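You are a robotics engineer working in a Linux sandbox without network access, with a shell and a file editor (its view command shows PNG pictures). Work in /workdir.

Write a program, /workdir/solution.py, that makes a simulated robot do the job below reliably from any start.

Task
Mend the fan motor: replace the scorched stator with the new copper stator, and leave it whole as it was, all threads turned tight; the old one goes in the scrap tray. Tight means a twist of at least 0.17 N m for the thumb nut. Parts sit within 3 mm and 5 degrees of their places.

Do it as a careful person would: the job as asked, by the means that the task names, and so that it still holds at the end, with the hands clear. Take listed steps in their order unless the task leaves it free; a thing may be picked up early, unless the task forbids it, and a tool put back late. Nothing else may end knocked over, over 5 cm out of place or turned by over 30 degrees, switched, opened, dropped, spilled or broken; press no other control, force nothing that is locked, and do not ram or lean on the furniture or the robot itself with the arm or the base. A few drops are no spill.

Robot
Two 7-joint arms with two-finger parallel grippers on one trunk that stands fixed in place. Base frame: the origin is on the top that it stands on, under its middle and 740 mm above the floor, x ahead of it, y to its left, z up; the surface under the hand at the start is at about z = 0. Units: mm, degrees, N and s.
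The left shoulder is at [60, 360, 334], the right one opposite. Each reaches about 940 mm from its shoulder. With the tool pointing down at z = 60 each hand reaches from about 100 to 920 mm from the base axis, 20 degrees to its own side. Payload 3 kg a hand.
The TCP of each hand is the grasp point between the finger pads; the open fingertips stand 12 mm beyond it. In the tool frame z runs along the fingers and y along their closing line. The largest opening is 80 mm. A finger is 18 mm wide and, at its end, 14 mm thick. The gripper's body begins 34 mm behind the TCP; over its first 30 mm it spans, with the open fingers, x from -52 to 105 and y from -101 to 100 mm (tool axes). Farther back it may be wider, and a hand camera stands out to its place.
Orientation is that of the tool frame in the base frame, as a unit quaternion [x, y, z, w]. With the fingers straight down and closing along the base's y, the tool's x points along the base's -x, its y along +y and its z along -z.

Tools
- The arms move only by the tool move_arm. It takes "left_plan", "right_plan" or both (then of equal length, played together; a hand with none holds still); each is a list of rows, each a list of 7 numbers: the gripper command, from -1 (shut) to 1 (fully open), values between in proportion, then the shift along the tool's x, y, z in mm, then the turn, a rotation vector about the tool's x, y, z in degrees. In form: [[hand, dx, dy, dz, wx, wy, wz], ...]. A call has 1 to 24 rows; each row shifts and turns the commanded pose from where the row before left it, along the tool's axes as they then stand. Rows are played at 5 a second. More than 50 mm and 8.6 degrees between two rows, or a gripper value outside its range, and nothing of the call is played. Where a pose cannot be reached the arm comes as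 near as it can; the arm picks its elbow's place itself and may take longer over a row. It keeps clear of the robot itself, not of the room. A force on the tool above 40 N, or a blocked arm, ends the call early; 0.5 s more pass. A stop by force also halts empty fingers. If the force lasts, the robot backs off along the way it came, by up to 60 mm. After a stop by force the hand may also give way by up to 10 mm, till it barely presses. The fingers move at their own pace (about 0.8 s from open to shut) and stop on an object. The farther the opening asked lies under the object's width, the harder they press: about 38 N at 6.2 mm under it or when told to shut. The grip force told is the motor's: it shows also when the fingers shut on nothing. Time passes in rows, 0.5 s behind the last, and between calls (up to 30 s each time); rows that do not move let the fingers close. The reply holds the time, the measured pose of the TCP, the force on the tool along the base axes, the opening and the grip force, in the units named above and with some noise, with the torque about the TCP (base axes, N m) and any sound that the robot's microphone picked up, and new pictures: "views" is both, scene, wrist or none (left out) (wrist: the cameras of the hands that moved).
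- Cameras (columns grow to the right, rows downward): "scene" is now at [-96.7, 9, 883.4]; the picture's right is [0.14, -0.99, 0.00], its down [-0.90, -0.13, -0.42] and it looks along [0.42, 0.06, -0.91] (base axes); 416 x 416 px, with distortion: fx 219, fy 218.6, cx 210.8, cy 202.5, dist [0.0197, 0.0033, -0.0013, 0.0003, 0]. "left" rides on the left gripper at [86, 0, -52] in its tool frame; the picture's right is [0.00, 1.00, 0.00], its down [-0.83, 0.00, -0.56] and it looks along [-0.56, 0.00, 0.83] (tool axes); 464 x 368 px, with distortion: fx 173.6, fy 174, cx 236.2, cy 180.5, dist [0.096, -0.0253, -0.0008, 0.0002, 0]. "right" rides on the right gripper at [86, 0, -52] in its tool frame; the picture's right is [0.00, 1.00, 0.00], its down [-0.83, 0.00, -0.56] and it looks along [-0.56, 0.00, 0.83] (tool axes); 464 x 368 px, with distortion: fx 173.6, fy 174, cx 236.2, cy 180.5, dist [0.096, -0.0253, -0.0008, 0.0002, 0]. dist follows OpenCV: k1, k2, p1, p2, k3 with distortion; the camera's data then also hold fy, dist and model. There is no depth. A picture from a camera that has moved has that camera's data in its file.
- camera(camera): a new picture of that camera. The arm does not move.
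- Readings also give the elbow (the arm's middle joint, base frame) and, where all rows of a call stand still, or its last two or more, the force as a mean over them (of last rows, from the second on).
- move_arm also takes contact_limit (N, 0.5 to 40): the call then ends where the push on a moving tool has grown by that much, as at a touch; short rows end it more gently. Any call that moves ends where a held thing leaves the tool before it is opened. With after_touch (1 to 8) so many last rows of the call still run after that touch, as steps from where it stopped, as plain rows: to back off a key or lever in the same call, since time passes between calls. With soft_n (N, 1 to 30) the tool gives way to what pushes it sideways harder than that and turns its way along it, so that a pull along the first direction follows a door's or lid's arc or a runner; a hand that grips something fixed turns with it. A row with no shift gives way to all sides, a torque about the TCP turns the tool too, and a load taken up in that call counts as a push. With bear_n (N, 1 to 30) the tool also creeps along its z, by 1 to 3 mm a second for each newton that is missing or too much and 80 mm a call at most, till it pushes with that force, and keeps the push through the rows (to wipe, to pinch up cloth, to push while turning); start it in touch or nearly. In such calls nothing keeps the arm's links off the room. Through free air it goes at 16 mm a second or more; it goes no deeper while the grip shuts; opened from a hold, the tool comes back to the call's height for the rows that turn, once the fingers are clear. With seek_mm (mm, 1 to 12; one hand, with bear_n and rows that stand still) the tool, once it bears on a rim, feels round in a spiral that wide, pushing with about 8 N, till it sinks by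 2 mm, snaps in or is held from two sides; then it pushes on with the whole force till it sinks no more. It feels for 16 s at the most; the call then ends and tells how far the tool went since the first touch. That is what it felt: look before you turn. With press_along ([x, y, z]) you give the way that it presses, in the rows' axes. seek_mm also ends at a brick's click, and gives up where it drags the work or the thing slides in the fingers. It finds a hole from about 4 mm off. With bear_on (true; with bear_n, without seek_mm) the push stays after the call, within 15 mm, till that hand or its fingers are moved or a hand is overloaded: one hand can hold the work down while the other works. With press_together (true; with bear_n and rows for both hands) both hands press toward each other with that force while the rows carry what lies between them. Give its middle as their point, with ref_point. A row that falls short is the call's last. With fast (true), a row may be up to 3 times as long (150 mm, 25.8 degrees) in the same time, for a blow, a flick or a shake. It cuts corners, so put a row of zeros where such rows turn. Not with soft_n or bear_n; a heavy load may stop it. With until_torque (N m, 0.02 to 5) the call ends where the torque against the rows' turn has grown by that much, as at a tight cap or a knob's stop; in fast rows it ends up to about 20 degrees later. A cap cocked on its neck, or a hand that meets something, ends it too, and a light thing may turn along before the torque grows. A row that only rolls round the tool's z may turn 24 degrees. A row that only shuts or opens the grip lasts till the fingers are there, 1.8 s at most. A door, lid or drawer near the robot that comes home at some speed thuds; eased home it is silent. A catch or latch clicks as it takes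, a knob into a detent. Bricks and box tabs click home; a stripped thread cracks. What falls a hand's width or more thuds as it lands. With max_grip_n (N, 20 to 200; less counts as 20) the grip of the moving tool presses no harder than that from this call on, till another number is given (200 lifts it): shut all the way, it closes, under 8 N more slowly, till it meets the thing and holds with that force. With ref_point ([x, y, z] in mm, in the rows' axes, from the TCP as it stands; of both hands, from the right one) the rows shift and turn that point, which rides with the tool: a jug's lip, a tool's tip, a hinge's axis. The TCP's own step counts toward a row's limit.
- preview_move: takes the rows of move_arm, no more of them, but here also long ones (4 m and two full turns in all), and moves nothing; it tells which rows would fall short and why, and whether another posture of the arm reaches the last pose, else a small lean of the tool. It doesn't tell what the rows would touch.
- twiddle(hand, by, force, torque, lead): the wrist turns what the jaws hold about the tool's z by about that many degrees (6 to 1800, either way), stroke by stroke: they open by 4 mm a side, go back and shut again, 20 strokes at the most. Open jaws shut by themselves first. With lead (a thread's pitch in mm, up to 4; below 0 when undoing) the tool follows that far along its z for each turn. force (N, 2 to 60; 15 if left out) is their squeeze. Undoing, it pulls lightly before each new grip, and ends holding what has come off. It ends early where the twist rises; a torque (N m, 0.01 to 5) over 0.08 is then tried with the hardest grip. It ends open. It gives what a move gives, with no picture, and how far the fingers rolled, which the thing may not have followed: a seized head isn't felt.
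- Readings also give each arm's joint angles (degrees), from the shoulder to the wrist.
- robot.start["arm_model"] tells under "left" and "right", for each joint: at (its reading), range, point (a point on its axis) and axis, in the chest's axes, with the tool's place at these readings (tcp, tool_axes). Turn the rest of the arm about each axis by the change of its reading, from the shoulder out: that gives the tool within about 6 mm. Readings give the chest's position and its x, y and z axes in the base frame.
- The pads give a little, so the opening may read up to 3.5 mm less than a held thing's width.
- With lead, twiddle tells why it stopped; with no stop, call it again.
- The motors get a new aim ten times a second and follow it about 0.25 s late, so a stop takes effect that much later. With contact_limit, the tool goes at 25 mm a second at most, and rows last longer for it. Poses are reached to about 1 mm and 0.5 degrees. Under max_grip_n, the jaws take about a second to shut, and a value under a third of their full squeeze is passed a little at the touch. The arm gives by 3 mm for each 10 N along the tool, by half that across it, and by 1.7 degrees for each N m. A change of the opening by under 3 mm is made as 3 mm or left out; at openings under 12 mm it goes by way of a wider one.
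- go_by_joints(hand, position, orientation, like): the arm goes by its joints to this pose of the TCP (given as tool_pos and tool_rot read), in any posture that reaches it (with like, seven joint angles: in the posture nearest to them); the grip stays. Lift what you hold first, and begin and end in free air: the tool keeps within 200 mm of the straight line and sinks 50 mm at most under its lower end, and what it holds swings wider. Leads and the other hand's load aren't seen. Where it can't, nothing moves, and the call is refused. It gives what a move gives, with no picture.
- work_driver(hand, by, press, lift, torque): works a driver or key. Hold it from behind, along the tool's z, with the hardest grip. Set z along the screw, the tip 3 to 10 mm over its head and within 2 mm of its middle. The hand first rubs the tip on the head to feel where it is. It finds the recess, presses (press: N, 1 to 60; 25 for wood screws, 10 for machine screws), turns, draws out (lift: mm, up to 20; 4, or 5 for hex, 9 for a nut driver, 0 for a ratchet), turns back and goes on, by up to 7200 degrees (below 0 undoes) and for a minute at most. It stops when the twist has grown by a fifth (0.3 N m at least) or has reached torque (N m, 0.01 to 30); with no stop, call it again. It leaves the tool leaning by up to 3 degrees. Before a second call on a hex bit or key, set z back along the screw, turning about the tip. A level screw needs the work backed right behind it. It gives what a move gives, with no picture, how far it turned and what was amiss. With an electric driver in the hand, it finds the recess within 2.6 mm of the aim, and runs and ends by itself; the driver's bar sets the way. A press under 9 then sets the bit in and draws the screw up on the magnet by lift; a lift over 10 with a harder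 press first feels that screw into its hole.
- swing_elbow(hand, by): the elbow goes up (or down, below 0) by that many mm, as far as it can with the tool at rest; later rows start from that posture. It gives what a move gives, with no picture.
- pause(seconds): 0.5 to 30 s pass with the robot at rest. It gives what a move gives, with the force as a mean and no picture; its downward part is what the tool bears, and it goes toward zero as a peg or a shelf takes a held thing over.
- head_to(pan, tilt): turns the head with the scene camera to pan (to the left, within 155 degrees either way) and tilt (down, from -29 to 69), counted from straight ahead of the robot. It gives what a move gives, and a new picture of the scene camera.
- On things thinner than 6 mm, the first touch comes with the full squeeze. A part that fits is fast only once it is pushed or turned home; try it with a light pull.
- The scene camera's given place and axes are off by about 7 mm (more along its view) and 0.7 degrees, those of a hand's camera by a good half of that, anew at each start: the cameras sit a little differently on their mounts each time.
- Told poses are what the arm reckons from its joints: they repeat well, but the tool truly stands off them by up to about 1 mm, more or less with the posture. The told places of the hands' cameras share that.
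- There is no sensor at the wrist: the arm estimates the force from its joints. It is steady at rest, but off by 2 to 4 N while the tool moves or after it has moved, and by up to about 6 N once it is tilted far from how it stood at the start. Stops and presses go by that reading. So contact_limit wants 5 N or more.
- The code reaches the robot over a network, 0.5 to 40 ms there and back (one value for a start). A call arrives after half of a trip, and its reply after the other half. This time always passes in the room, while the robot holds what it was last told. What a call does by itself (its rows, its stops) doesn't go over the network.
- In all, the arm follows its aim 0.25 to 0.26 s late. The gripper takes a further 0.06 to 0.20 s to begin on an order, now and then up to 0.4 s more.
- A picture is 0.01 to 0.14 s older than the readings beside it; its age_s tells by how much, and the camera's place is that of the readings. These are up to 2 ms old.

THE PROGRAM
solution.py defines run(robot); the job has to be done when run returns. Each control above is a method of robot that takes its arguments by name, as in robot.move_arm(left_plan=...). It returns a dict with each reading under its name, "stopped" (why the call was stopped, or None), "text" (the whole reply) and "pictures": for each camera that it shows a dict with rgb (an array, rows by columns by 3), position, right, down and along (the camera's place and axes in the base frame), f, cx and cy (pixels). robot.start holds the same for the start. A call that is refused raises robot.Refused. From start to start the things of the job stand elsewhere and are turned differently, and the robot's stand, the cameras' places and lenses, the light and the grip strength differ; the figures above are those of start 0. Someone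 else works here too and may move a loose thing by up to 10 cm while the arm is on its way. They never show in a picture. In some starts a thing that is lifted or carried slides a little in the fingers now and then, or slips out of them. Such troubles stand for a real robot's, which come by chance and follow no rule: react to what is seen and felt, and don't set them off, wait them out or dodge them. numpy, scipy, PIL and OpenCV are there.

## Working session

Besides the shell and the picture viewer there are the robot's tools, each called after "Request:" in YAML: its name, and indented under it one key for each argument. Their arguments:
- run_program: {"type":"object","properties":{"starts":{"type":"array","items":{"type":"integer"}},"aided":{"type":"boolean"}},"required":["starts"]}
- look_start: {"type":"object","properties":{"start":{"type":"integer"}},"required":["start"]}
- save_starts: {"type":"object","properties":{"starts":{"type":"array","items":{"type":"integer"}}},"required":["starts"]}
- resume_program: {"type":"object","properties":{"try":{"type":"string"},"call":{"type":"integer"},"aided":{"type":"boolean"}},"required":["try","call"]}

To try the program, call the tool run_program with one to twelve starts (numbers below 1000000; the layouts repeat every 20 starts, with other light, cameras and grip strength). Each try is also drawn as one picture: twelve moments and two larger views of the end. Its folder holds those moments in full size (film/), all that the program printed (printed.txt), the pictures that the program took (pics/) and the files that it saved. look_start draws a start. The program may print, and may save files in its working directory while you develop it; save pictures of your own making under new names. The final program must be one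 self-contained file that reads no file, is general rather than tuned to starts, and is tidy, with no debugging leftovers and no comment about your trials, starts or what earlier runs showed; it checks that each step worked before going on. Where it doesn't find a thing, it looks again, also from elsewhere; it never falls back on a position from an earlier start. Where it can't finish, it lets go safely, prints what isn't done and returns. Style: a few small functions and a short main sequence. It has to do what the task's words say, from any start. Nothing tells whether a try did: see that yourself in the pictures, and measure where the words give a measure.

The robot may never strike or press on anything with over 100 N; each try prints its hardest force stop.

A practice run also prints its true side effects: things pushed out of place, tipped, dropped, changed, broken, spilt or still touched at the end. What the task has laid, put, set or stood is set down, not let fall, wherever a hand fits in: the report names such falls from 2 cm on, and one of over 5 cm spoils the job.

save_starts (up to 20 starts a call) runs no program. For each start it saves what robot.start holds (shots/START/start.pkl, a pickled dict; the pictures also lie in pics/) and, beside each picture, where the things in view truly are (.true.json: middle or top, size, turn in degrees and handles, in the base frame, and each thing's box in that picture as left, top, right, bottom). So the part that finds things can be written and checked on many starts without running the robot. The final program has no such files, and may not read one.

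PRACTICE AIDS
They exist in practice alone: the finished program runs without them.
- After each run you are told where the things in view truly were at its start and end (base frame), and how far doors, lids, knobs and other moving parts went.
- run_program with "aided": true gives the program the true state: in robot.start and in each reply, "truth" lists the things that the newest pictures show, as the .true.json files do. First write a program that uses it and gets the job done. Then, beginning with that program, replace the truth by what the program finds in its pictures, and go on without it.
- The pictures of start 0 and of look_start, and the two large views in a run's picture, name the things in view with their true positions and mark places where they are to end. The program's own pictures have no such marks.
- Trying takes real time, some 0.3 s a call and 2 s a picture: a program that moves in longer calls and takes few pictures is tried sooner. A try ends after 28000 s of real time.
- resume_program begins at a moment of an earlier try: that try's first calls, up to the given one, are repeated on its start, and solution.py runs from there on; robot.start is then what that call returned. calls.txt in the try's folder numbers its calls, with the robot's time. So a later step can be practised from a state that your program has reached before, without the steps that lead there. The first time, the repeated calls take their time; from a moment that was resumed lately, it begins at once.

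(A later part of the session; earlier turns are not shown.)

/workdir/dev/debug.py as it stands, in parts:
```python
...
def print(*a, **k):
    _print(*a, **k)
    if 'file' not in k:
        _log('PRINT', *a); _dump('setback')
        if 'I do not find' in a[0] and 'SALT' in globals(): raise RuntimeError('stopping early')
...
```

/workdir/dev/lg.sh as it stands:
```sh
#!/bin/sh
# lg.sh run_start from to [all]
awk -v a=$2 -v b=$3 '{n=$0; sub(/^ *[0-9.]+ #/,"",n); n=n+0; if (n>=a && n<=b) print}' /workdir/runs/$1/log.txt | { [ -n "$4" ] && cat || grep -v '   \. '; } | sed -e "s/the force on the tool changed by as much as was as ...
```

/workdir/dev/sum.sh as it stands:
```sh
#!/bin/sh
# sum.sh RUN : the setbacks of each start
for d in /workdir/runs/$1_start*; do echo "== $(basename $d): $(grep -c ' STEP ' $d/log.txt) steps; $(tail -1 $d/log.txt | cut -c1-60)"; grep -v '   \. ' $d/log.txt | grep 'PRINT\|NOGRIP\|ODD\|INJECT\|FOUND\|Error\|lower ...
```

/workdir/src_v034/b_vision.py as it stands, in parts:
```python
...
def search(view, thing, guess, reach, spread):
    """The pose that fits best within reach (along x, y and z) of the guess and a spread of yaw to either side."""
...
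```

Request:
run_program:
  starts: [20,21,23,28,29,31,35,38,59,45,57,79]
  aided: true

```text
start 20: the program ran to its end; ended at 927 s after 597 calls; force stops 0; side effects: none; picture: runs/036_start20/film.png
truly, at the start (base frame, mm): motor base middle [255.0, 141.0, 52.0], turned -132.0 degrees; copper stator middle [314.0, -30.0, 20.0], turned 19.0 degrees; bearing bracket middle [255.0, 141.0, 82.0], turned -132.0 degrees; thumb nut middle [287.0, 176.0, 101.0], turned -132.0 degrees; thumb nut middle [223.0, 105.0, 101.0], turned -132.0 degrees; scorched stator middle [255.0, 141.0, 47.0], turned -132.0 degrees; scrap top [290.0, -170.0, 4.0], turned -90.0 degrees; fan motor leaflet middle [558.0, 180.0, 133.0], turned -100.0 degrees; rotor block middle [360.0, 270.0, 10.0], turned -90.0 degrees; scrap tray middle [290.0, -170.0, 11.0], turned -90.0 degrees
truly, at the end (base frame, mm): motor base middle [254.0, 141.0, 52.0], turned -132.0 degrees; copper stator middle [253.0, 141.0, 47.0], turned -42.0 degrees; rotor middle [254.0, 141.0, 71.0], turned -88.0 degrees; bearing bracket middle [254.0, 142.0, 82.0], turned -132.0 degrees; thumb nut middle [286.0, 176.0, 101.0], turned -167.0 degrees; thumb nut middle [222.0, 105.0, 101.0], turned -71.0 degrees; scorched stator middle [290.0, -170.0, 24.0], turned -45.0 degrees; scrap top [290.0, -170.0, 4.0], turned -90.0 degrees

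start 21: the program ran to its end; ended at 895 s after 555 calls; force stops 0; side effects: none; picture: runs/036_start21/film.png
truly, at the start (base frame, mm): motor base middle [325.0, -93.0, 52.0], turned -94.0 degrees; copper stator middle [164.0, -1.0, 20.0], turned 153.0 degrees; bearing bracket middle [325.0, -93.0, 82.0], turned -94.0 degrees; thumb nut middle [329.0, -45.0, 101.0], turned -94.0 degrees; thumb nut middle [322.0, -141.0, 101.0], turned -94.0 degrees; scorched stator middle [325.0, -93.0, 47.0], turned -94.0 degrees; scrap top [170.0, -135.0, 4.0], turned -50.0 degrees; fan motor leaflet middle [562.0, 2.0, 133.0], turned -88.0 degrees; iron yoke middle [380.0, -540.0, 12.0], turned -90.0 degrees; fibre spacer middle [292.0, -498.0, 20.0], turned -90.0 degrees; primary coil middle [290.0, -405.0, 14.0], turned -90.0 degrees; fibre spacer middle [292.0, -582.0, 20.0], turned -90.0 degrees; transformer leaflet middle [569.0, -750.0, 133.0], turned -90.0 degrees; spacer board middle [250.0, -540.0, 9.0], turned -90.0 degrees; transformer core middle [275.0, -750.0, 75.0], turned -90.0 degrees
truly, at the end (base frame, mm): motor base middle [327.0, -93.0, 52.0], turned -94.0 degrees; copper stator middle [328.0, -92.0, 47.0], turned 86.0 degrees; rotor middle [327.0, -93.0, 71.0], turned -95.0 degrees; bearing bracket middle [328.0, -93.0, 82.0], turned -95.0 degrees; thumb nut middle [331.0, -45.0, 101.0], turned 158.0 degrees; thumb nut middle [324.0, -141.0, 101.0], turned 143.0 degrees; scorched stator middle [171.0, -135.0, 24.0], turned -125.0 degrees; scrap top [170.0, -135.0, 4.0], turned -50.0 degrees

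start 23: the program ran to its end; ended at 1167 s after 609 calls; force stops 0; side effects: none; picture: runs/036_start23/film.png
truly, at the start (base frame, mm): motor base middle [328.0, 31.0, 52.0], turned -117.0 degrees; copper stator middle [190.0, 109.0, 20.0], turned -106.0 degrees; bearing bracket middle [328.0, 31.0, 82.0], turned -117.0 degrees; thumb nut middle [350.0, 74.0, 101.0], turned -117.0 degrees; thumb nut middle [306.0, -11.0, 101.0], turned -117.0 degrees; scorched stator middle [328.0, 31.0, 47.0], turned -117.0 degrees; scrap top [112.0, -154.0, 4.0], turned -42.0 degrees; fan motor leaflet middle [534.0, 99.0, 133.0], turned -91.0 degrees; rotor block middle [310.0, 220.0, 10.0], turned -90.0 degrees
truly, at the end (base frame, mm): motor base middle [328.0, 31.0, 52.0], turned -117.0 degrees; copper stator middle [328.0, 30.0, 47.0], turned -117.0 degrees; rotor middle [328.0, 30.0, 71.0], turned -116.0 degrees; bearing bracket middle [328.0, 30.0, 82.0], turned -117.0 degrees; thumb nut middle [350.0, 73.0, 101.0], turned -131.0 degrees; thumb nut middle [306.0, -12.0, 101.0], turned -63.0 degrees; scorched stator middle [112.0, -154.0, 24.0], turned -116.0 degrees; scrap top [112.0, -154.0, 4.0], turned -42.0 degrees
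Trying again: the new stator is not where it was.

start 28: the program ran to its end; ended at 840 s after 533 calls; force stops 0; side effects: none; picture: runs/036_start28/film.png
truly, at the start (base frame, mm): motor base middle [180.0, 77.0, 52.0], turned -97.0 degrees; copper stator middle [393.0, -25.0, 20.0], turned 146.0 degrees; bearing bracket middle [180.0, 77.0, 82.0], turned -97.0 degrees; thumb nut middle [186.0, 125.0, 101.0], turned -97.0 degrees; thumb nut middle [174.0, 30.0, 101.0], turned -97.0 degrees; scorched stator middle [180.0, 77.0, 47.0], turned -97.0 degrees; scrap top [261.0, -87.0, 4.0], turned -23.0 degrees; fan motor leaflet middle [623.0, -6.0, 133.0], turned -93.0 degrees; rotor block middle [360.0, 270.0, 10.0], turned -90.0 degrees; scrap tray middle [261.0, -87.0, 11.0], turned -23.0 degrees
truly, at the end (base frame, mm): motor base middle [180.0, 77.0, 52.0], turned -98.0 degrees; copper stator middle [180.0, 77.0, 47.0], turned 172.0 degrees; rotor middle [179.0, 77.0, 71.0], turned -98.0 degrees; bearing bracket middle [179.0, 77.0, 82.0], turned -98.0 degrees; thumb nut middle [186.0, 125.0, 101.0], turned -36.0 degrees; thumb nut middle [173.0, 29.0, 101.0], turned -159.0 degrees; scorched stator middle [261.0, -88.0, 24.0], turned -98.0 degrees; scrap top [261.0, -87.0, 4.0], turned -23.0 degrees

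start 29: the program ran to its end; ended at 903 s after 585 calls; force stops 0; side effects: none; picture: runs/036_start29/film.png
truly, at the start (base frame, mm): motor base middle [326.0, -11.0, 52.0], turned -86.0 degrees; copper stator middle [160.0, -42.0, 20.0], turned -56.0 degrees; rotor middle [326.0, -11.0, 71.0], turned -86.0 degrees; bearing bracket middle [326.0, -11.0, 82.0], turned -86.0 degrees; thumb nut middle [323.0, 37.0, 101.0], turned -86.0 degrees; thumb nut middle [330.0, -58.0, 101.0], turned -86.0 degrees; scorched stator middle [326.0, -11.0, 47.0], turned -86.0 degrees; scrap top [240.0, -220.0, 4.0], turned -90.0 degrees; fan motor leaflet middle [558.0, 38.0, 133.0], turned -93.0 degrees; scrap tray middle [240.0, -220.0, 11.0], turned -90.0 degrees; primary coil middle [290.0, -455.0, 14.0], turned -90.0 degrees; rotor block middle [310.0, 220.0, 10.0], turned -90.0 degrees; fibre spacer middle [292.0, -548.0, 20.0], turned -90.0 degrees; iron yoke middle [380.0, -590.0, 12.0], turned -90.0 degrees
truly, at the end (base frame, mm): motor base middle [325.0, -11.0, 52.0], turned -84.0 degrees; copper stator middle [325.0, -11.0, 47.0], turned -84.0 degrees; rotor middle [325.0, -11.0, 71.0], turned -84.0 degrees; bearing bracket middle [326.0, -10.0, 82.0], turned -85.0 degrees; thumb nut middle [320.0, 37.0, 101.0], turned 33.0 degrees; thumb nut middle [330.0, -59.0, 101.0], turned -70.0 degrees; scorched stator middle [240.0, -220.0, 24.0], turned -90.0 degrees; scrap top [240.0, -220.0, 4.0], turned -90.0 degrees

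start 31: the program ran to its end; ended at 786 s after 521 calls; force stops 0; side effects: none; picture: runs/036_start31/film.png
truly, at the start (base frame, mm): motor base middle [311.0, 105.0, 52.0], turned -103.0 degrees; copper stator middle [184.0, -38.0, 20.0], turned 22.0 degrees; bearing bracket middle [311.0, 105.0, 82.0], turned -103.0 degrees; thumb nut middle [321.0, 152.0, 101.0], turned -103.0 degrees; thumb nut middle [300.0, 58.0, 101.0], turned -103.0 degrees; scorched stator middle [311.0, 105.0, 47.0], turned -103.0 degrees; scrap top [153.0, 123.0, 4.0], turned 8.0 degrees; fan motor leaflet middle [529.0, 166.0, 133.0], turned -93.0 degrees; rotor block middle [310.0, 320.0, 10.0], turned -90.0 degrees
truly, at the end (base frame, mm): motor base middle [312.0, 105.0, 52.0], turned -103.0 degrees; copper stator middle [312.0, 104.0, 47.0], turned -13.0 degrees; rotor middle [312.0, 104.0, 71.0], turned -103.0 degrees; bearing bracket middle [312.0, 104.0, 82.0], turned -103.0 degrees; thumb nut middle [323.0, 151.0, 101.0], turned -143.0 degrees; thumb nut middle [301.0, 58.0, 101.0], turned 132.0 degrees; scorched stator middle [153.0, 123.0, 24.0], turned -112.0 degrees; scrap top [153.0, 123.0, 4.0], turned 8.0 degrees

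start 35: the program ran to its end; ended at 799 s after 500 calls; force stops 0; side effects: none; picture: runs/036_start35/film.png
truly, at the start (base frame, mm): motor base middle [200.0, 91.0, 52.0], turned -140.0 degrees; copper stator middle [416.0, 62.0, 20.0], turned 101.0 degrees; bearing bracket middle [200.0, 91.0, 82.0], turned -140.0 degrees; thumb nut middle [237.0, 122.0, 101.0], turned -140.0 degrees; thumb nut middle [163.0, 60.0, 101.0], turned -140.0 degrees; scorched stator middle [200.0, 91.0, 47.0], turned -140.0 degrees; scrap top [283.0, -85.0, 4.0], turned 21.0 degrees; fan motor leaflet middle [582.0, 53.0, 133.0], turned -95.0 degrees; rotor block middle [360.0, 170.0, 10.0], turned -90.0 degrees
truly, at the end (base frame, mm): motor base middle [202.0, 91.0, 52.0], turned -141.0 degrees; copper stator middle [202.0, 91.0, 47.0], turned 129.0 degrees; rotor middle [202.0, 90.0, 71.0], turned -141.0 degrees; bearing bracket middle [202.0, 90.0, 82.0], turned -141.0 degrees; thumb nut middle [240.0, 121.0, 101.0], turned -5.0 degrees; thumb nut middle [165.0, 60.0, 101.0], turned 109.0 degrees; scorched stator middle [283.0, -86.0, 24.0], turned -144.0 degrees; scrap top [283.0, -85.0, 4.0], turned 21.0 degrees

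start 38: the program ran to its end; ended at 925 s after 563 calls; force stops 0; side effects: none; picture: runs/036_start38/film.png
truly, at the start (base frame, mm): motor base middle [229.0, 136.0, 52.0], turned -65.0 degrees; copper stator middle [417.0, 77.0, 20.0], turned -39.0 degrees; bearing bracket middle [229.0, 136.0, 82.0], turned -65.0 degrees; thumb nut middle [209.0, 179.0, 101.0], turned -65.0 degrees; thumb nut middle [249.0, 92.0, 101.0], turned -65.0 degrees; scorched stator middle [229.0, 136.0, 47.0], turned -65.0 degrees; scrap top [290.0, -70.0, 4.0], turned -90.0 degrees; fan motor leaflet middle [603.0, 250.0, 133.0], turned -95.0 degrees; rotor block middle [360.0, 370.0, 10.0], turned -90.0 degrees; scrap tray middle [290.0, -70.0, 11.0], turned -90.0 degrees
truly, at the end (base frame, mm): motor base middle [227.0, 135.0, 52.0], turned -64.0 degrees; copper stator middle [228.0, 135.0, 47.0], turned -64.0 degrees; rotor middle [227.0, 135.0, 71.0], turned 10.0 degrees; bearing bracket middle [227.0, 135.0, 82.0], turned -64.0 degrees; thumb nut middle [206.0, 178.0, 101.0], turned -117.0 degrees; thumb nut middle [248.0, 92.0, 101.0], turned 173.0 degrees; scorched stator middle [289.0, -70.0, 24.0], turned -75.0 degrees; scrap top [290.0, -70.0, 4.0], turned -90.0 degrees
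Trying again: the right hand fell short of [351. 405. 119. 105.  -0.  -0.].
Trying again: the right hand fell short of [390. 388. 119.  30.  -0.   0.].
Trying again: the new stator slipped out of the fingers.

start 59: the program ran to its end; ended at 635 s after 422 calls; force stops 0; side effects: none; picture: runs/036_start59/film.png
truly, at the start (base frame, mm): motor base middle [47.0, 167.0, 52.0], turned -19.0 degrees; copper stator middle [144.0, 1.0, 20.0], turned -136.0 degrees; bearing bracket middle [47.0, 167.0, 82.0], turned -19.0 degrees; thumb nut middle [2.0, 183.0, 101.0], turned -19.0 degrees; thumb nut middle [92.0, 152.0, 101.0], turned -19.0 degrees; scorched stator middle [47.0, 167.0, 47.0], turned -19.0 degrees; scrap top [240.0, -120.0, 4.0], turned -90.0 degrees; fan motor leaflet middle [502.0, 158.0, 133.0], turned -88.0 degrees; rotor block middle [310.0, 320.0, 10.0], turned -90.0 degrees
truly, at the end (base frame, mm): motor base middle [65.0, 135.0, 52.0], turned -10.0 degrees; copper stator middle [144.0, 1.0, 20.0], turned -136.0 degrees; rotor middle [310.0, 320.0, 55.0], turned -15.0 degrees; bearing bracket middle [333.0, 41.0, 25.0], turned -45.0 degrees; thumb nut middle [244.0, 113.0, 7.0], turned -52.0 degrees; thumb nut middle [220.0, 41.0, 7.0], turned -89.0 degrees; scorched stator middle [240.0, -120.0, 24.0], turned -15.0 degrees; scrap top [240.0, -120.0, 4.0], turned -90.0 degrees
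Trying again: the right hand fell short of [ 47. 168. 158. 221.  -0.   0.].
Trying again: the right hand was stopped: stopped in row 22 (right hand): the arm was blocked (arm near the robot's body); the commanded pose is now the measured one.
Trying again: the right hand fell short of [ 237. -130.   75.   75.    0.    0.].
Trying again: the right hand fell short of [ 237. -129.  150.   75.   -0.   -0.].
Trying again: the right hand fell short of [ 237. -129.  150.   75.   -0.   -0.].
Trying again: the right hand fell short of [ 237. -129.  150.   75.   -0.   -0.].
Giving up: the right hand fell short of [ 237. -129.  150.   75.   -0.   -0.]. Not done: scrap the scorched stator; fit the new stator; fit the rotor; fit the collar; fit the bracket; screw a thumb nut on tight; screw a thumb nut on tight.

start 45: the program ran to its end; ended at 946 s after 544 calls; force stops 0; side effects: none; picture: runs/036_start45/film.png
truly, at the start (base frame, mm): motor base middle [150.0, 51.0, 52.0], turned -80.0 degrees; copper stator middle [298.0, -19.0, 20.0], turned 18.0 degrees; bearing bracket middle [150.0, 51.0, 82.0], turned -80.0 degrees; thumb nut middle [141.0, 98.0, 101.0], turned -80.0 degrees; thumb nut middle [158.0, 3.0, 101.0], turned -80.0 degrees; scorched stator middle [150.0, 51.0, 47.0], turned -80.0 degrees; scrap top [290.0, -170.0, 4.0], turned -90.0 degrees; fan motor leaflet middle [579.0, 51.0, 133.0], turned -91.0 degrees; rotor block middle [360.0, 270.0, 10.0], turned -90.0 degrees; scrap tray middle [290.0, -170.0, 11.0], turned -90.0 degrees
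truly, at the end (base frame, mm): motor base middle [151.0, 50.0, 52.0], turned -82.0 degrees; copper stator middle [151.0, 51.0, 47.0], turned 8.0 degrees; rotor middle [151.0, 50.0, 71.0], turned -82.0 degrees; bearing bracket middle [151.0, 51.0, 82.0], turned -82.0 degrees; thumb nut middle [144.0, 98.0, 101.0], turned -119.0 degrees; thumb nut middle [158.0, 3.0, 101.0], turned -177.0 degrees; scorched stator middle [289.0, -169.0, 24.0], turned -45.0 degrees; scrap top [290.0, -170.0, 4.0], turned -90.0 degrees
Trying again: the bracket slipped out of the fingers.

start 57: the program ran to its end; ended at 408 s after 251 calls; force stops 0; side effects: none; picture: runs/036_start57/film.png
truly, at the start (base frame, mm): motor base middle [317.0, 25.0, 52.0], turned -149.0 degrees; copper stator middle [161.0, -117.0, 20.0], turned -32.0 degrees; bearing bracket middle [317.0, 25.0, 82.0], turned -149.0 degrees; thumb nut middle [358.0, 50.0, 101.0], turned -149.0 degrees; thumb nut middle [276.0, 0.0, 101.0], turned -149.0 degrees; scorched stator middle [317.0, 25.0, 47.0], turned -149.0 degrees; scrap top [290.0, -170.0, 4.0], turned -90.0 degrees; fan motor leaflet middle [588.0, 162.0, 133.0], turned -97.0 degrees; rotor block middle [360.0, 270.0, 10.0], turned -90.0 degrees; primary coil middle [340.0, -405.0, 14.0], turned -90.0 degrees; scrap tray middle [290.0, -170.0, 11.0], turned -90.0 degrees; fibre spacer middle [342.0, -498.0, 20.0], turned -90.0 degrees; primary coil middle [250.0, -405.0, 14.0], turned -90.0 degrees; iron yoke middle [430.0, -540.0, 12.0], turned -90.0 degrees
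truly, at the end (base frame, mm): motor base middle [318.0, 24.0, 52.0], turned -148.0 degrees; copper stator middle [161.0, -117.0, 20.0], turned -32.0 degrees; rotor middle [360.0, 270.0, 55.0], turned -150.0 degrees; bearing bracket middle [160.0, 92.0, 25.0], turned -135.0 degrees; thumb nut middle [300.0, 180.0, 7.0], turned -177.0 degrees; thumb nut middle [401.0, -124.0, 7.0], turned 141.0 degrees; scorched stator middle [290.0, -172.0, 24.0], turned -149.0 degrees; scrap top [290.0, -170.0, 4.0], turned -90.0 degrees; scrap tray middle [290.0, -170.0, 11.0], turned -90.0 degrees; primary coil middle [250.0, -405.0, 14.0], turned -90.0 degrees; primary coil middle [340.0, -405.0, 14.0], turned -90.0 degrees; fibre spacer middle [342.0, -498.0, 20.0], turned -90.0 degrees; spacer board middle [300.0, -540.0, 9.0], turned -90.0 degrees; iron yoke middle [430.0, -540.0, 12.0], turned -90.0 degrees; fibre spacer middle [342.0, -582.0, 20.0], turned -90.0 degrees
Trying again: the right hand fell short of [ 281. -176.   76.   30.    0.    0.].
Trying again: the right hand fell short of [ 280. -176.  150.   30.    0.    0.].
Trying again: the right hand fell short of [ 280. -176.  150.   30.    0.   -0.].
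Trying again: the right hand fell short of [ 281. -176.  150.   30.    0.   -0.].
Trying again: the right hand fell short of [ 281. -176.  150.   30.    0.   -0.].
Trying again: the right hand fell short of [ 281. -176.  150.   30.    0.   -0.].
Giving up: the right hand fell short of [ 281. -176.  150.   30.    0.   -0.]. Not done: scrap the scorched stator; fit the new stator; fit the rotor; fit the collar; fit the bracket; screw a thumb nut on tight; screw a thumb nut on tight.

start 79: the program ran to its end; ended at 1355 s after 874 calls; force stops 0; side effects: none; picture: runs/036_start79/film.png
truly, at the start (base frame, mm): motor base middle [47.0, 167.0, 52.0], turned -19.0 degrees; copper stator middle [144.0, 1.0, 20.0], turned -136.0 degrees; bearing bracket middle [47.0, 167.0, 82.0], turned -19.0 degrees; thumb nut middle [2.0, 183.0, 101.0], turned -19.0 degrees; thumb nut middle [92.0, 152.0, 101.0], turned -19.0 degrees; scorched stator middle [47.0, 167.0, 47.0], turned -19.0 degrees; scrap top [240.0, -120.0, 4.0], turned -90.0 degrees; fan motor leaflet middle [502.0, 158.0, 133.0], turned -88.0 degrees; rotor block middle [310.0, 320.0, 10.0], turned -90.0 degrees
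truly, at the end (base frame, mm): motor base middle [63.0, 132.0, 52.0], turned -18.0 degrees; copper stator middle [63.0, 132.0, 47.0], turned -108.0 degrees; rotor middle [63.0, 132.0, 71.0], turned -78.0 degrees; bearing bracket middle [63.0, 132.0, 82.0], turned -19.0 degrees; thumb nut middle [18.0, 147.0, 101.0], turned -157.0 degrees; thumb nut middle [109.0, 117.0, 101.0], turned 107.0 degrees; scorched stator middle [241.0, -121.0, 24.0], turned -15.0 degrees; scrap top [240.0, -120.0, 4.0], turned -90.0 degrees
Trying again: the right hand was stopped: stopped in row 2 (left hand): the arm was blocked (arm near the other arm); the commanded pose is now the measured one.
Trying again: the thumb nut slipped out of the fingers.
Trying again: the thumb nut is not where it was.
Trying again: the thumb nut slipped out of the fingers.
```

```bash
cd /workdir && n=$(grep -m1 PRINT runs/036_start57/log.txt | sed 's/.*#\([0-9]*\) .*/\1/'); W=330 dev/lg.sh 036_start57 $((n-16)) $((n+3)) all | sed -e 's/right hand out of reach approached as far as the arm can://' ; echo; grep -n PRINT runs/036_start59/log.txt | cut -c1-100
```

```text
 380.8 #228 r move 1 pic [309.7 18.8 104.7 32.3 0.0 -0.1] o 78.2 F [0.3 -0.3 0.2] Tz -0.05 q [48 10 7 146 -3 23 27] 
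 380.8 #228 spot motor True [0.68] [ 318.2 23.9 0.5 -147.5] err [ 0.2 -0.1 0.5] yaw 0.5 tilt 0
 381.6 #229 r move 1 [309.0 18.5 90.0 32.3 0.0 -0.1] o 78.2 F [-0.9 0.2 0.2] Tz -0.04 q [48 12 7 146 -4 21 27] 
 383.9 #230 r move 9 cl [309.8 18.5 54.6 32.6 0.1 0.1] o 78.2 F [0.6 1.5 -0.1] Tz 0.01 q [49 18 6 145 -6 16 28] 
 384.7 #231 r move 1 pic [309.6 18.4 54.6 32.6 0.1 0.1] o 78.2 F [0.4 1.5 -0.2] Tz 0.02 q [49 18 6 145 -6 16 28] 
 384.7 #231 spot motor True [0.55] [ 318.7 23.9 0.5 -147.8] err [ 0.7 -0.1 0.5] yaw 0.2 tilt 0
 385.5 #232 r move 1 [309.7 18.4 54.6 32.0 0.1 0.1] o 78.2 F [1.9 0.5 0.2] Tz 0.0 q [49 18 6 145 -6 16 28] 
 387.1 #233 r move 1 grip [309.4 18.5 54.6 32.2 0.1 0.1] o 56.0 F [1.2 0.4 1.1] Tz 0.01 q [49 18 6 145 -6 16 28] 
 387.8 #234 r move 1 pic [309.5 18.5 54.6 32.2 0.1 0.1] o 56.0 F [1.9 1.5 0.6] Tz 0.05 q [49 18 6 145 -6 16 28] 
 387.8 #234 inhand scorched stator fit 0.47 seen [ 11. -0.3 -28.3 -0.1 -0.6 -0. ] kept [ 10.8 0. -27.1 0. 0. 0. ] err [0.6 1.3 0.5] yaw 0.2 tilt 0
 389.2 #235 r move 4 [310.0 18.4 80.9 32.2 0.1 0.1] o 56.0 F [1.1 -0.2 -3.7] Tz -0.13 q [48 14 7 145 -4 20 27] 
 393.3 #237 r move 17 [310.9 -156.0 59.9 30.4 0.0 -0.1] o 56.0 F [-0.6 0.8 -1.7] Tz 0.0 q [34 5 3 168 -4 5 11] 
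 394.0 #238 r move 1 pic [310.9 -155.9 59.8 30.4 0.0 -0.1] o 56.0 F [-0.5 0.9 -1.7] Tz 0.01 q [34 5 3 168 -4 5 11] 
 394.0 #238 spot scrap tray True [0.7] [ 289.9 -170.9 0.2 -89.8] err [-0.1 -0.9 0.2] yaw 0.2 tilt 0
 394.8 #239 r move 1 pic [310.9 -155.9 59.9 30.4 0.0 -0.1] o 56.0 F [-0.6 0.8 -1.7] Tz 0.02 q [34 5 3 168 -4 5 11] 
 394.8 #239 inhand scorched stator fit 0.87 seen [ 10.8 -0.2 -28.2 -0. -0.4 -0. ] kept [ 10.8 0. -27.1 0. 0. 0. ] err [1.2 0.5 0.8] yaw -0.6 tilt 0
 396.6 #240 r move 6 [281.1 -176.5 47.0 30.5 0.0 0.0] o 56.0 F [1.4 0.3 -1.5] Tz 0.01 q [19 7 8 171 -41 1 38] 
 399.2 #241 r move 11 cl [281.0 -176.1 31.4 30.4 0.0 0.0] o 56.0 F [0.4 1.7 -2.9] Tz 0.01 q [32 12 -6 168 -52 -1 48] ["stopped in row 10: TOUCH
 400.2 #242 r move 3 cl [281.1 -176.1 31.4 30.4 0.0 0.0] o 56.0 F [1.1 1.8 -2.4] Tz -0.12 q [32 12 -6 168 -52 -1 48] ["stopped in row 2: TOUCH
 400.2 #242 lower True [ 0.5 0.2 0.1 0.2 -0. -0. ]
 401.1 #243 r move 1 [281.2 -176.1 31.4 30.4 0.0 0.0] o 68.0 F [1.3 1.2 0.5] Tz -0.09 q [32 12 -6 168 -52 -1 48] 
 402.2 #244 r move 4 [280.2 -176.4 60.3 30.4 0.0 0.0] o 68.0 F [0.5 0.2 0.0] Tz -0.1 q [6 3 26 173 -22 3 24] [' row 3 (row 3: joint 4 at its end (1 is at the shoulder); short by 4.0 mm and 0.0 degrees)']
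 402.2 #244 PRINT Trying again: the right hand fell short of [ 281. -176. 76. 30. 0. 0.].
 403.1 #245 r move 5 [280.5 -176.3 63.0 30.4 0.0 -0.1] o 68.0 F [1.3 0.0 1.1] Tz -0.15 q [-6 2 39 173 -23 4 25] [' row 1 (row 1: joint 4 at its end (1 is at the shoulder); short by 16.0 mm and 0.0 degrees)']
 403.1 #245 PRINT Trying again: the right hand fell short of [ 280. -176. 150. 30. 0. 0.].
 404.0 #246 r move 5 [280.6 -176.4 62.9 30.4 0.0 -0.1] o 68.0 F [1.2 0.1 1.1] Tz -0.16 q [-6 2 39 173 -23 4 25] [' row 1 (row 1: joint 4 at its end (1 is at the shoulder); short by 17.0 mm and 0.0 degrees)']
 404.0 #246 PRINT Trying again: the right hand fell short of [ 280. -176. 150. 30. 0. -0.].
 404.9 #247 r move 5 [280.6 -176.4 62.9 30.4 0.0 -0.1] o 68.0 F [1.2 0.2 1.0] Tz -0.15 q [-6 2 39 173 -23 4 25] [' row 1 (row 1: joint 4 at its end (1 is at the shoulder); short by 17.0 mm and 0.0 degrees)']
 404.9 #247 PRINT Trying again: the right hand fell short of [ 281. -176. 150. 30. 0. -0.].

69: 103.9 #55 PRINT Trying again: the right hand fell short of [ 47. 168. 158. 221.  -0.   0.].
415: 556.3 #375 PRINT Trying again: the right hand was stopped: stopped in row 22 (right hand): the 
462: 620.1 #414 PRINT Trying again: the right hand fell short of [ 237. -130.   75.   75.    0.    0
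464: 621.0 #415 PRINT Trying again: the right hand fell short of [ 237. -129.  150.   75.   -0.   -0
466: 621.9 #416 PRINT Trying again: the right hand fell short of [ 237. -129.  150.   75.   -0.   -0
468: 622.9 #417 PRINT Trying again: the right hand fell short of [ 237. -129.  150.   75.   -0.   -0
470: 624.2 #418 PRINT Giving up: the right hand fell short of [ 237. -129.  150.   75.   -0.   -0.].
```

```bash
cd /workdir && W=300 dev/lg.sh 036_start59 368 379 all | sed -e 's/right hand out of reach approached as far as the arm can://' ; echo;  n=$(grep -m1 PRINT runs/036_start79/log.txt | sed 's/.*#\([0-9]*\) .*/\1/'); W=330 dev/lg.sh 036_start79 $((n-8)) $((n+3)) all | sed -e 's/right hand out of reach approached as far as the arm can://'; echo; N=30 dev/sum.sh 036 | grep -v 'fell short'
```

```text
 544.1 #368 r move 1 [74.7 133.5 55.2 169.7 0.1 -0.2] o 77.7 F [-0.8 0.4 -0.2] Tz 0.1 q [43 30 39 134 -43 27 -50] 
 545.5 #369 r move 1 grip [74.5 133.4 55.0 169.7 -0.0 -0.1] o 55.9 F [-1.8 1.6 1.2] Tz -0.09 q [43 30 39 134 -43 27 -50] 
 546.2 #370 r move 1 pic [74.5 133.3 55.0 169.8 0.0 0.0] o 55.9 F [-1.8 0.2 -0.7] Tz -0.02 q [43 30 39 134 -43 27 -50] 
 546.2 #370 inhand scorched stator fit 0.46 seen [ 10. -0.5 -29. -0. -0.1 -0.1] kept [ 10. 0. -27.3 0. 0. 0. ] err [-0.3 0.1 0.7] yaw -0.2 tilt 0
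 547.6 #371 r move 4 [75.4 133.0 81.8 169.7 0.1 -0.0] o 55.9 F [-0.9 0.8 -3.9] Tz -0.39 q [40 26 43 136 -38 29 -54] 
 548.9 #373 r move 3 [74.6 133.2 133.9 169.7 0.1 -0.0] o 55.9 F [-1.9 0.6 -3.2] Tz -0.34 q [31 18 54 137 -27 34 -61] 
 553.8 #374 r move 23 [202.4 -94.2 62.0 165.9 -0.5 0.1] o 55.9 F [-0.9 0.4 -3.5] Tz -0.13 q [6 5 45 170 -34 7 -80] ["stopped in row 22: the arm was blocked (arm near the robot's body)
 556.3 #375 r move 1 {'contact_limit': 30} [186.1 -70.6 68.3 166.3 -0.3 0.3] o 55.9 F [-0.5 0.2 -3.1] Tz -0.15 q [5 5 52 168 -27 9 -80] 
 556.3 #375 PRINT Trying again: the right hand was stopped: stopped in row 22: the arm was blocked (arm near the robot's body)
 562.4 #377 r move 23 [316.7 175.2 41.8 149.7 -0.0 -0.1] o 55.9 F [-0.9 0.9 -3.9] Tz -0.05 q [31 41 31 114 -37 34 -60] 
 563.1 #378 r move 1 pic [316.8 175.1 41.7 149.7 -0.0 -0.1] o 55.9 F [-1.0 0.9 -3.8] Tz -0.04 q [31 41 31 114 -37 34 -60] 
 563.1 #378 inhand scorched stator fit 0.90 seen [ 10. -0.3 -28.8 -0. 0.1 -0. ] kept [ 10. 0. -27.3 0. 0. 0. ] err [-0.8 0.1 0.4] yaw -0.3 tilt 0
 564.1 #379 r move 2 [316.8 175.1 41.7 149.7 -0.0 -0.1] o 55.9 F [-1.0 0.8 -4.0] Tz -0.04 q [31 41 31 114 -37 34 -60] 

 78.8 #40 r move 1 pic [196.4 26.9 150.2 30.6 -0.2 -0.1] o 79.9 F [-0.8 -0.8 -0.1] Tz 0.08 q [51 -3 20 154 2 28 38] 
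 78.8 #40 spot new stator True [0.6 0.91] [144.4 0.2 -0.5 -46.4] err [ 0.4 -0.8 -0.5] yaw -0.4 tilt 0
 82.4 #41 r move 13 [288.1 -86.6 149.7 37.0 0.1 0.3] o 79.9 F [-1.0 -0.2 1.0] Tz -0.04 q [43 -11 7 164 3 27 10] 
 83.1 #42 r move 1 pic [288.1 -86.5 149.7 37.0 0.1 0.3] o 79.9 F [-0.8 0.0 1.2] Tz -0.04 q [43 -11 7 164 3 27 10] 
 83.1 #42 spot scrap tray True [0.89 0.91] [ 239.8 -120.9 -0.1 -90. ] err [-0.2 -0.9 -0.1] yaw 0.0 tilt 0
 86.2 #44 r move 1 [288.1 -86.5 149.7 37.0 0.1 0.3] o 42.1 F [-0.8 -0.1 1.0] Tz -0.02 q [43 -11 7 164 3 27 10] 
 91.6 #45 r move 24 [64.4 145.8 149.9 41.0 0.3 -0.5] o 42.1 F [0.7 -0.9 -0.7] Tz 0.32 q [61 11 27 135 -9 35 55] 
 92.7 #46 r move 3 [45.9 165.8 158.0 41.5 0.2 -0.4] o 42.1 F [0.0 -0.8 -0.2] Tz 0.14 q [62 13 28 131 -10 37 57] 
 93.7 #47 r move 2 [46.3 165.9 193.8 41.5 0.1 -0.2] o 42.1 F [-0.2 -1.1 -0.1] Tz 0.08 q [61 8 30 131 -6 41 54] ['stopped in row 2: the arm was blocked (arm near the other arm)
 95.7 #48 r move 1 {'contact_limit': 30} [47.3 166.3 157.4 41.5 0.1 -0.2] o 42.1 F [-0.1 -1.0 1.7] Tz 0.17 q [62 13 28 131 -11 37 57] 
 95.7 #48 PRINT Trying again: the right hand was stopped: stopped in row 2: the arm was blocked (arm near the other arm)
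 101.2 #49 r move 24 [269.5 -0.6 254.4 104.7 -0.2 0.1] o 42.1 F [0.3 -0.7 -1.1] Tz 0.18 q [41 -17 18 149 7 47 -50] 
 102.9 #50 r move 6 [270.1 -1.0 399.2 104.7 -0.2 0.1] o 42.1 F [-0.7 -1.5 -1.1] Tz 0.09 q [41 -26 15 134 7 71 -51] 
 106.0 #51 r go_b 0 {'hand': 'right'} [467.7 -469.1 744.4 30.0 0.1 0.0] o 42.1 F [0.2 -0.9 0.1] Tz 0.08 q [50 0 -65 51 0 128 -45] 

== 036_start20: 12 steps;  926.7 #597 END cpu 31
== 036_start21: 12 steps;  895.2 #555 END cpu 34
== 036_start23: 12 steps; 1167.4 #609 END cpu 185
 473.1 #271 ! the new stator is not where it was.
 761.9 #357 FOUND new stator None [-65 -127 19] tilt 0 fit 0.52 err [-1.1 -1.5 -0.7] yaw -0 tilt 0
== 036_start28: 12 steps;  840.3 #533 END cpu 27
 540.1 #327 lower False [-1.4 -0.6 1.9 -0.1 0.2 -0.1]
== 036_start29: 12 steps;  903.2 #585 END cpu 39
== 036_start31: 12 steps;  785.9 #521 END cpu 26
== 036_start35: 12 steps;  798.5 #500 END cpu 33
== 036_start38: 12 steps;  925.3 #563 END cpu 60
 477.7 #295 ! the new stator slipped out of the fingers.
 520.4 #312 FOUND new stator None [99 139 19] tilt 0 fit 0.60 err [-0.8 1. 0. ] yaw -0.2 tilt 0
== 036_start45: 12 steps;  945.6 #544 END cpu 71
 327 #192 ! the bracket slipped out of the fingers.
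 376.5 #209 FOUND bracket motor [0 -0 83] tilt 0 fit 0.41 err [ 0.4 -0.1 -0.1] yaw 0.4 tilt 0
== 036_start57: 6 steps;  408.3 #251 END cpu 24
== 036_start59: 6 steps;  634.8 #422 END cpu 22
 556.3 #375 ! the right hand was stopped: stopped in row 22 (right hand): the arm was blocked (arm near the robot's body); the commanded pose is now t
== 036_start79: 12 steps; 1354.7 #874 END cpu 180
 95.7 #48 ! the right hand was stopped: stopped in row 2 (left hand): the arm was blocked (arm near the other arm); the commanded pose is now the meas
 438.3 #308 ! the thumb nut slipped out of the fingers.
 479.3 #327 FOUND thumb nut None [182 -45 6] tilt 0 fit 0.94 err [-0.2 -0.9 -0.7] yaw 0 tilt 0
1003.6 #710 ! the thumb nut is not where it was.
1085.7 #737 FOUND thumb nut None [130 18 7] tilt 0 fit 0.93 err [-0.1 -0.9 -0.8] yaw 0 tilt 0
1130.9 #753 ! the thumb nut slipped out of the fingers.
1171.2 #770 FOUND thumb nut None [131 16 7] tilt 0 fit 0.94 err [ 0.5 -1. -0.7] yaw 0 tilt 0
```

```bash
cd /workdir && dev/lg.sh 036_start23 262 360 | cut -c1-170; dev/lg.sh 036_start28 316 340 all | cut -c1-170 | sed -e "s/ q \[[^]]*\]//"
```

```text
 470.9 #270 spot new stator False [0.03 0.14] [ 190.2 111.9 -0.6 -105.5] err [-53.8 -35.1 -0.6] yaw -0.5 tilt 0
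 473.1 #271 PRINT Trying again: the new stator is not where it was.
 490.6 #277 spot motor True [0.69] [ 326.8 30.3 0.3 -116.8] err [-1.2 -0.6 0.3] yaw 0.2 tilt 0
 490.6 #277 LOST new stator at [-11.0 -159.0 -1.0]
 511.5 #289 locate new stator 4 70 None [243.0 145.2 -0.8 -104.9 0.0 0.0] fit 0.47 err [-1. -1.8 -0.8] yaw 0.1 tilt 0
 545.9 #298 locate new stator 8 25 None [243.0 145.3 -0.7 -105.0 0.0 0.0] fit 0.46 err [-1. -1.7 -0.7] yaw 0.0 tilt 0
 595.4 #307 locate new stator 4 70 None [242.9 145.7 -1.1 -15.1 0.0 0.0] fit 0.54 err [-1.1 -1.3 -1.1] yaw -0.1 tilt 0
 635.0 #319 locate new stator 8 25 None [242.9 145.6 -0.9 -15.1 0.0 0.0] fit 0.49 err [-1.1 -1.4 -0.9] yaw -0.1 tilt 0
 692.7 #339 locate new stator 4 70 None [243.0 145.2 -0.1 -105.0 -0.0 0.0] fit 0.37 err [-1. -1.8 -0.1] yaw 0.0 tilt 0
 728.4 #348 locate new stator 4 70 None [242.8 145.5 -0.7 165.1 -0.0 0.0] fit 0.53 err [-1.2 -1.5 -0.7] yaw 0.1 tilt 0
 761.9 #357 locate new stator 8 25 None [242.9 145.5 -0.7 165.0 -0.0 0.0] fit 0.52 err [-1.1 -1.5 -0.7] yaw -0.0 tilt 0
 761.9 #357 FOUND new stator None [-65.0 -127.0 19.0] tilt 0 fit 0.52 err [-1.1 -1.5 -0.7] yaw -0.0 tilt 0
 504.0 #317 r move 1 [403.3 -164.3 55.3 45.2 -0.0 -0.3] o 39.8 F [-2.0 -1.6 -2.2] Tz -0.15 
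 509.3 #318 r move 24 [248.3 106.1 110.0 69.4 0.0 0.0] o 39.8 F [0.1 -0.9 -1.6] Tz -0.01 
 511.4 #319 r move 8 [184.9 113.3 171.0 82.7 -0.2 0.2] o 39.8 F [-0.4 -0.9 -1.6] Tz -0.07 
 512.1 #320 r move 1 pic [184.9 113.3 171.0 82.7 -0.2 0.2] o 39.8 F [-0.4 -1.0 -1.6] Tz -0.07 
 512.1 #320 spot motor True [0.8] [180. 77.9 0.5 -97.3] err [-0. 0.9 0.5] yaw -0.3 tilt 0
 513.0 #321 r move 1 pic [184.9 113.3 171.0 82.7 -0.2 0.2] o 39.8 F [-0.4 -0.9 -1.6] Tz -0.04 
 513.0 #321 inhand bracket fit 0.74 seen [ -0.7 -0.1 -34.9 0. 0.4 -0. ] kept [ -0.5 0. -34.9 0. 0. 0. ] err [-0.2 0.8 0.4] yaw -0.3 tilt 0
 514.7 #322 r move 6 [180.0 78.0 140.2 82.8 0.1 -0.2] o 39.8 F [-2.5 0.2 0.2] Tz -0.08 
 520.1 #323 r move 24 cl [180.1 78.6 96.1 82.8 -0.0 -0.2] o 39.8 F [-1.5 0.7 -1.0] Tz 0.09 ["stopped in row 24: TOUCH
 521.2 #324 r move 4 cl [180.1 78.6 96.1 82.8 -0.0 -0.2] o 39.8 F [-0.7 0.7 0.5] Tz 0.14 ["stopped in row 3: TOUCH
 538.1 #325 r move 4 {'bear_n': 10 'seek_mm': 4} [178.7 78.0 95.9 82.6 0.2 -0.1] o 39.8 F [2.4 -2.5 11.7] Tz 0.13 ['the right tool went since th
 539.1 #326 r move 4 cl [178.8 77.8 96.1 82.5 0.2 -0.1] o 39.8 F [1.6 2.7 -1.8] Tz 0.01 ["stopped in row 3: TOUCH
 540.1 #327 r move 4 cl [178.7 77.8 96.0 82.6 0.2 -0.1] o 39.8 F [1.6 2.5 -0.7] Tz 0.06 ["stopped in row 3: TOUCH
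 540.1 #327 lower False [-1.4 -0.6 1.9 -0.1 0.2 -0.1]
 541.9 #328 r move 6 [177.5 77.9 140.5 82.5 0.6 0.2] o 39.8 F [-2.5 -0.8 -2.3] Tz -0.02 
 542.6 #330 r move 1 [177.0 77.6 150.8 82.5 0.6 0.2] o 39.8 F [-0.7 1.3 -0.3] Tz -0.02 
 544.1 #331 r move 5 [184.2 113.0 170.6 82.5 0.0 0.2] o 39.8 F [-0.6 0.0 -0.7] Tz -0.12 
 544.8 #332 r move 1 pic [184.2 112.9 170.6 82.5 0.0 0.2] o 39.8 F [-0.6 0.0 -0.7] Tz -0.11 
 544.8 #332 spot motor True [0.76] [179.9 77.4 0.4 -97.5] err [-0.1 0.4 0.4] yaw -0.5 tilt 0
 545.7 #333 r move 1 pic [184.1 112.9 170.6 82.5 0.0 0.2] o 39.8 F [-0.6 0.0 -0.7] Tz -0.1 
 545.7 #333 inhand bracket fit 0.79 seen [ -0.6 -0.2 -37.6 0. 0.2 -0. ] kept [ -0.5 0. -34.9 0. 0. 0. ] err [0. 1.4 3. ] yaw -0.5 tilt 0
 547.5 #334 r move 6 [179.1 77.9 142.6 82.0 0.2 -0.2] o 39.8 F [-3.4 0.2 0.0] Tz 0.14 
 552.8 #335 r move 24 cl [179.3 78.0 96.2 82.1 0.1 -0.1] o 39.8 F [-1.8 -0.8 1.1] Tz 0.08 
 553.8 #336 r move 2 cl [179.2 78.2 96.2 82.0 0.1 -0.1] o 39.8 F [-1.2 -0.3 -0.4] Tz -0.04 ["stopped in row 2: TOUCH
 555.0 #337 r move 3 cl [179.5 77.9 96.1 82.5 0.1 -0.1] o 39.8 F [-1.6 1.0 -0.2] Tz -0.05 ["stopped in row 3: TOUCH
 555.0 #337 lower True [ 0.1 -0. -0.4 0. -0.1 -0.1]
 556.0 #338 r move 1 [179.4 77.9 96.1 82.5 0.1 -0.1] o 52.0 F [-1.7 0.7 -0.4] Tz -0.06 
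 557.3 #339 r move 4 [179.3 77.1 141.2 82.5 -0.0 -0.2] o 52.0 F [-1.1 0.8 -1.2] Tz -0.15 
 558.0 #340 r move 1 pic [179.1 77.2 141.1 82.5 0.1 -0.1] o 52.0 F [-1.1 0.6 -1.3] Tz -0.12 
 558.0 #340 spot motor True [0.74] [179.7 77.1 0.1 -97.5] err [-0.3 0.1 0.1] yaw -0.5 tilt 0
 558.0 #340 STEP screw_on ['thumb nut'] cpu 23
```

```bash
cd /workdir && cat > dev/t63.py <<'E'
import re, glob, numpy as np, collections
D=collections.defaultdict(list)
for f in sorted(glob.glob('/workdir/runs/03[0-9]_start*/log.txt')):
    for l in open(f):
        m=re.search(r'locate (.*?) (\d+) (\d+) (None|motor|rotor block|rotor) \[.*?\] fit ([-\d.]+) err \[([^\]]*)\]', l)
        if m:
            e=np.linalg.norm([float(x) for x in m[6].split()])
            D[m[1], m[4]!='None', e<8].append((float(m[5]), f.split('/')[-2][:3]))
for k in sorted(D):
    if 'nut' in k[0] or 'collar' in k[0]: v=[a for a,r in D[k] if r>='033']
    else: v=[a for a,r in D[k]]
    print(k, len(v), np.round(np.percentile(v,[0,10,50,90,100]),2) if v else '')
E
python3 dev/t63.py
```

```text
('bracket', False, np.True_) 160 [0.37 0.5  0.53 0.77 0.84]
('bracket', True, np.True_) 6 [0.33 0.33 0.34 0.41 0.41]
('collar', False, np.False_) 16 [0.07 0.08 0.18 0.25 0.29]
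('collar', False, np.True_) 15 [0.62 0.62 0.8  0.81 0.82]
('collar', True, np.True_) 54 [0.   0.2  0.32 0.64 0.68]
('new stator', False, np.True_) 23 [0.37 0.47 0.55 0.64 0.67]
('rotor', False, np.False_) 55 [0.05 0.11 0.2  0.26 0.28]
('rotor', False, np.True_) 61 [0.33 0.36 0.43 0.47 0.57]
('rotor', True, np.False_) 3 [0.12 0.13 0.16 0.22 0.24]
('rotor', True, np.True_) 31 [0.08 0.14 0.39 0.54 0.56]
('scorched stator', False, np.True_) 14 [0.46 0.5  0.79 0.85 0.87]
('thumb nut', False, np.False_) 0 
('thumb nut', False, np.True_) 82 [0.55 0.62 0.9  0.93 0.94]
('thumb nut', True, np.False_) 0 
('thumb nut', True, np.True_) 0 
```

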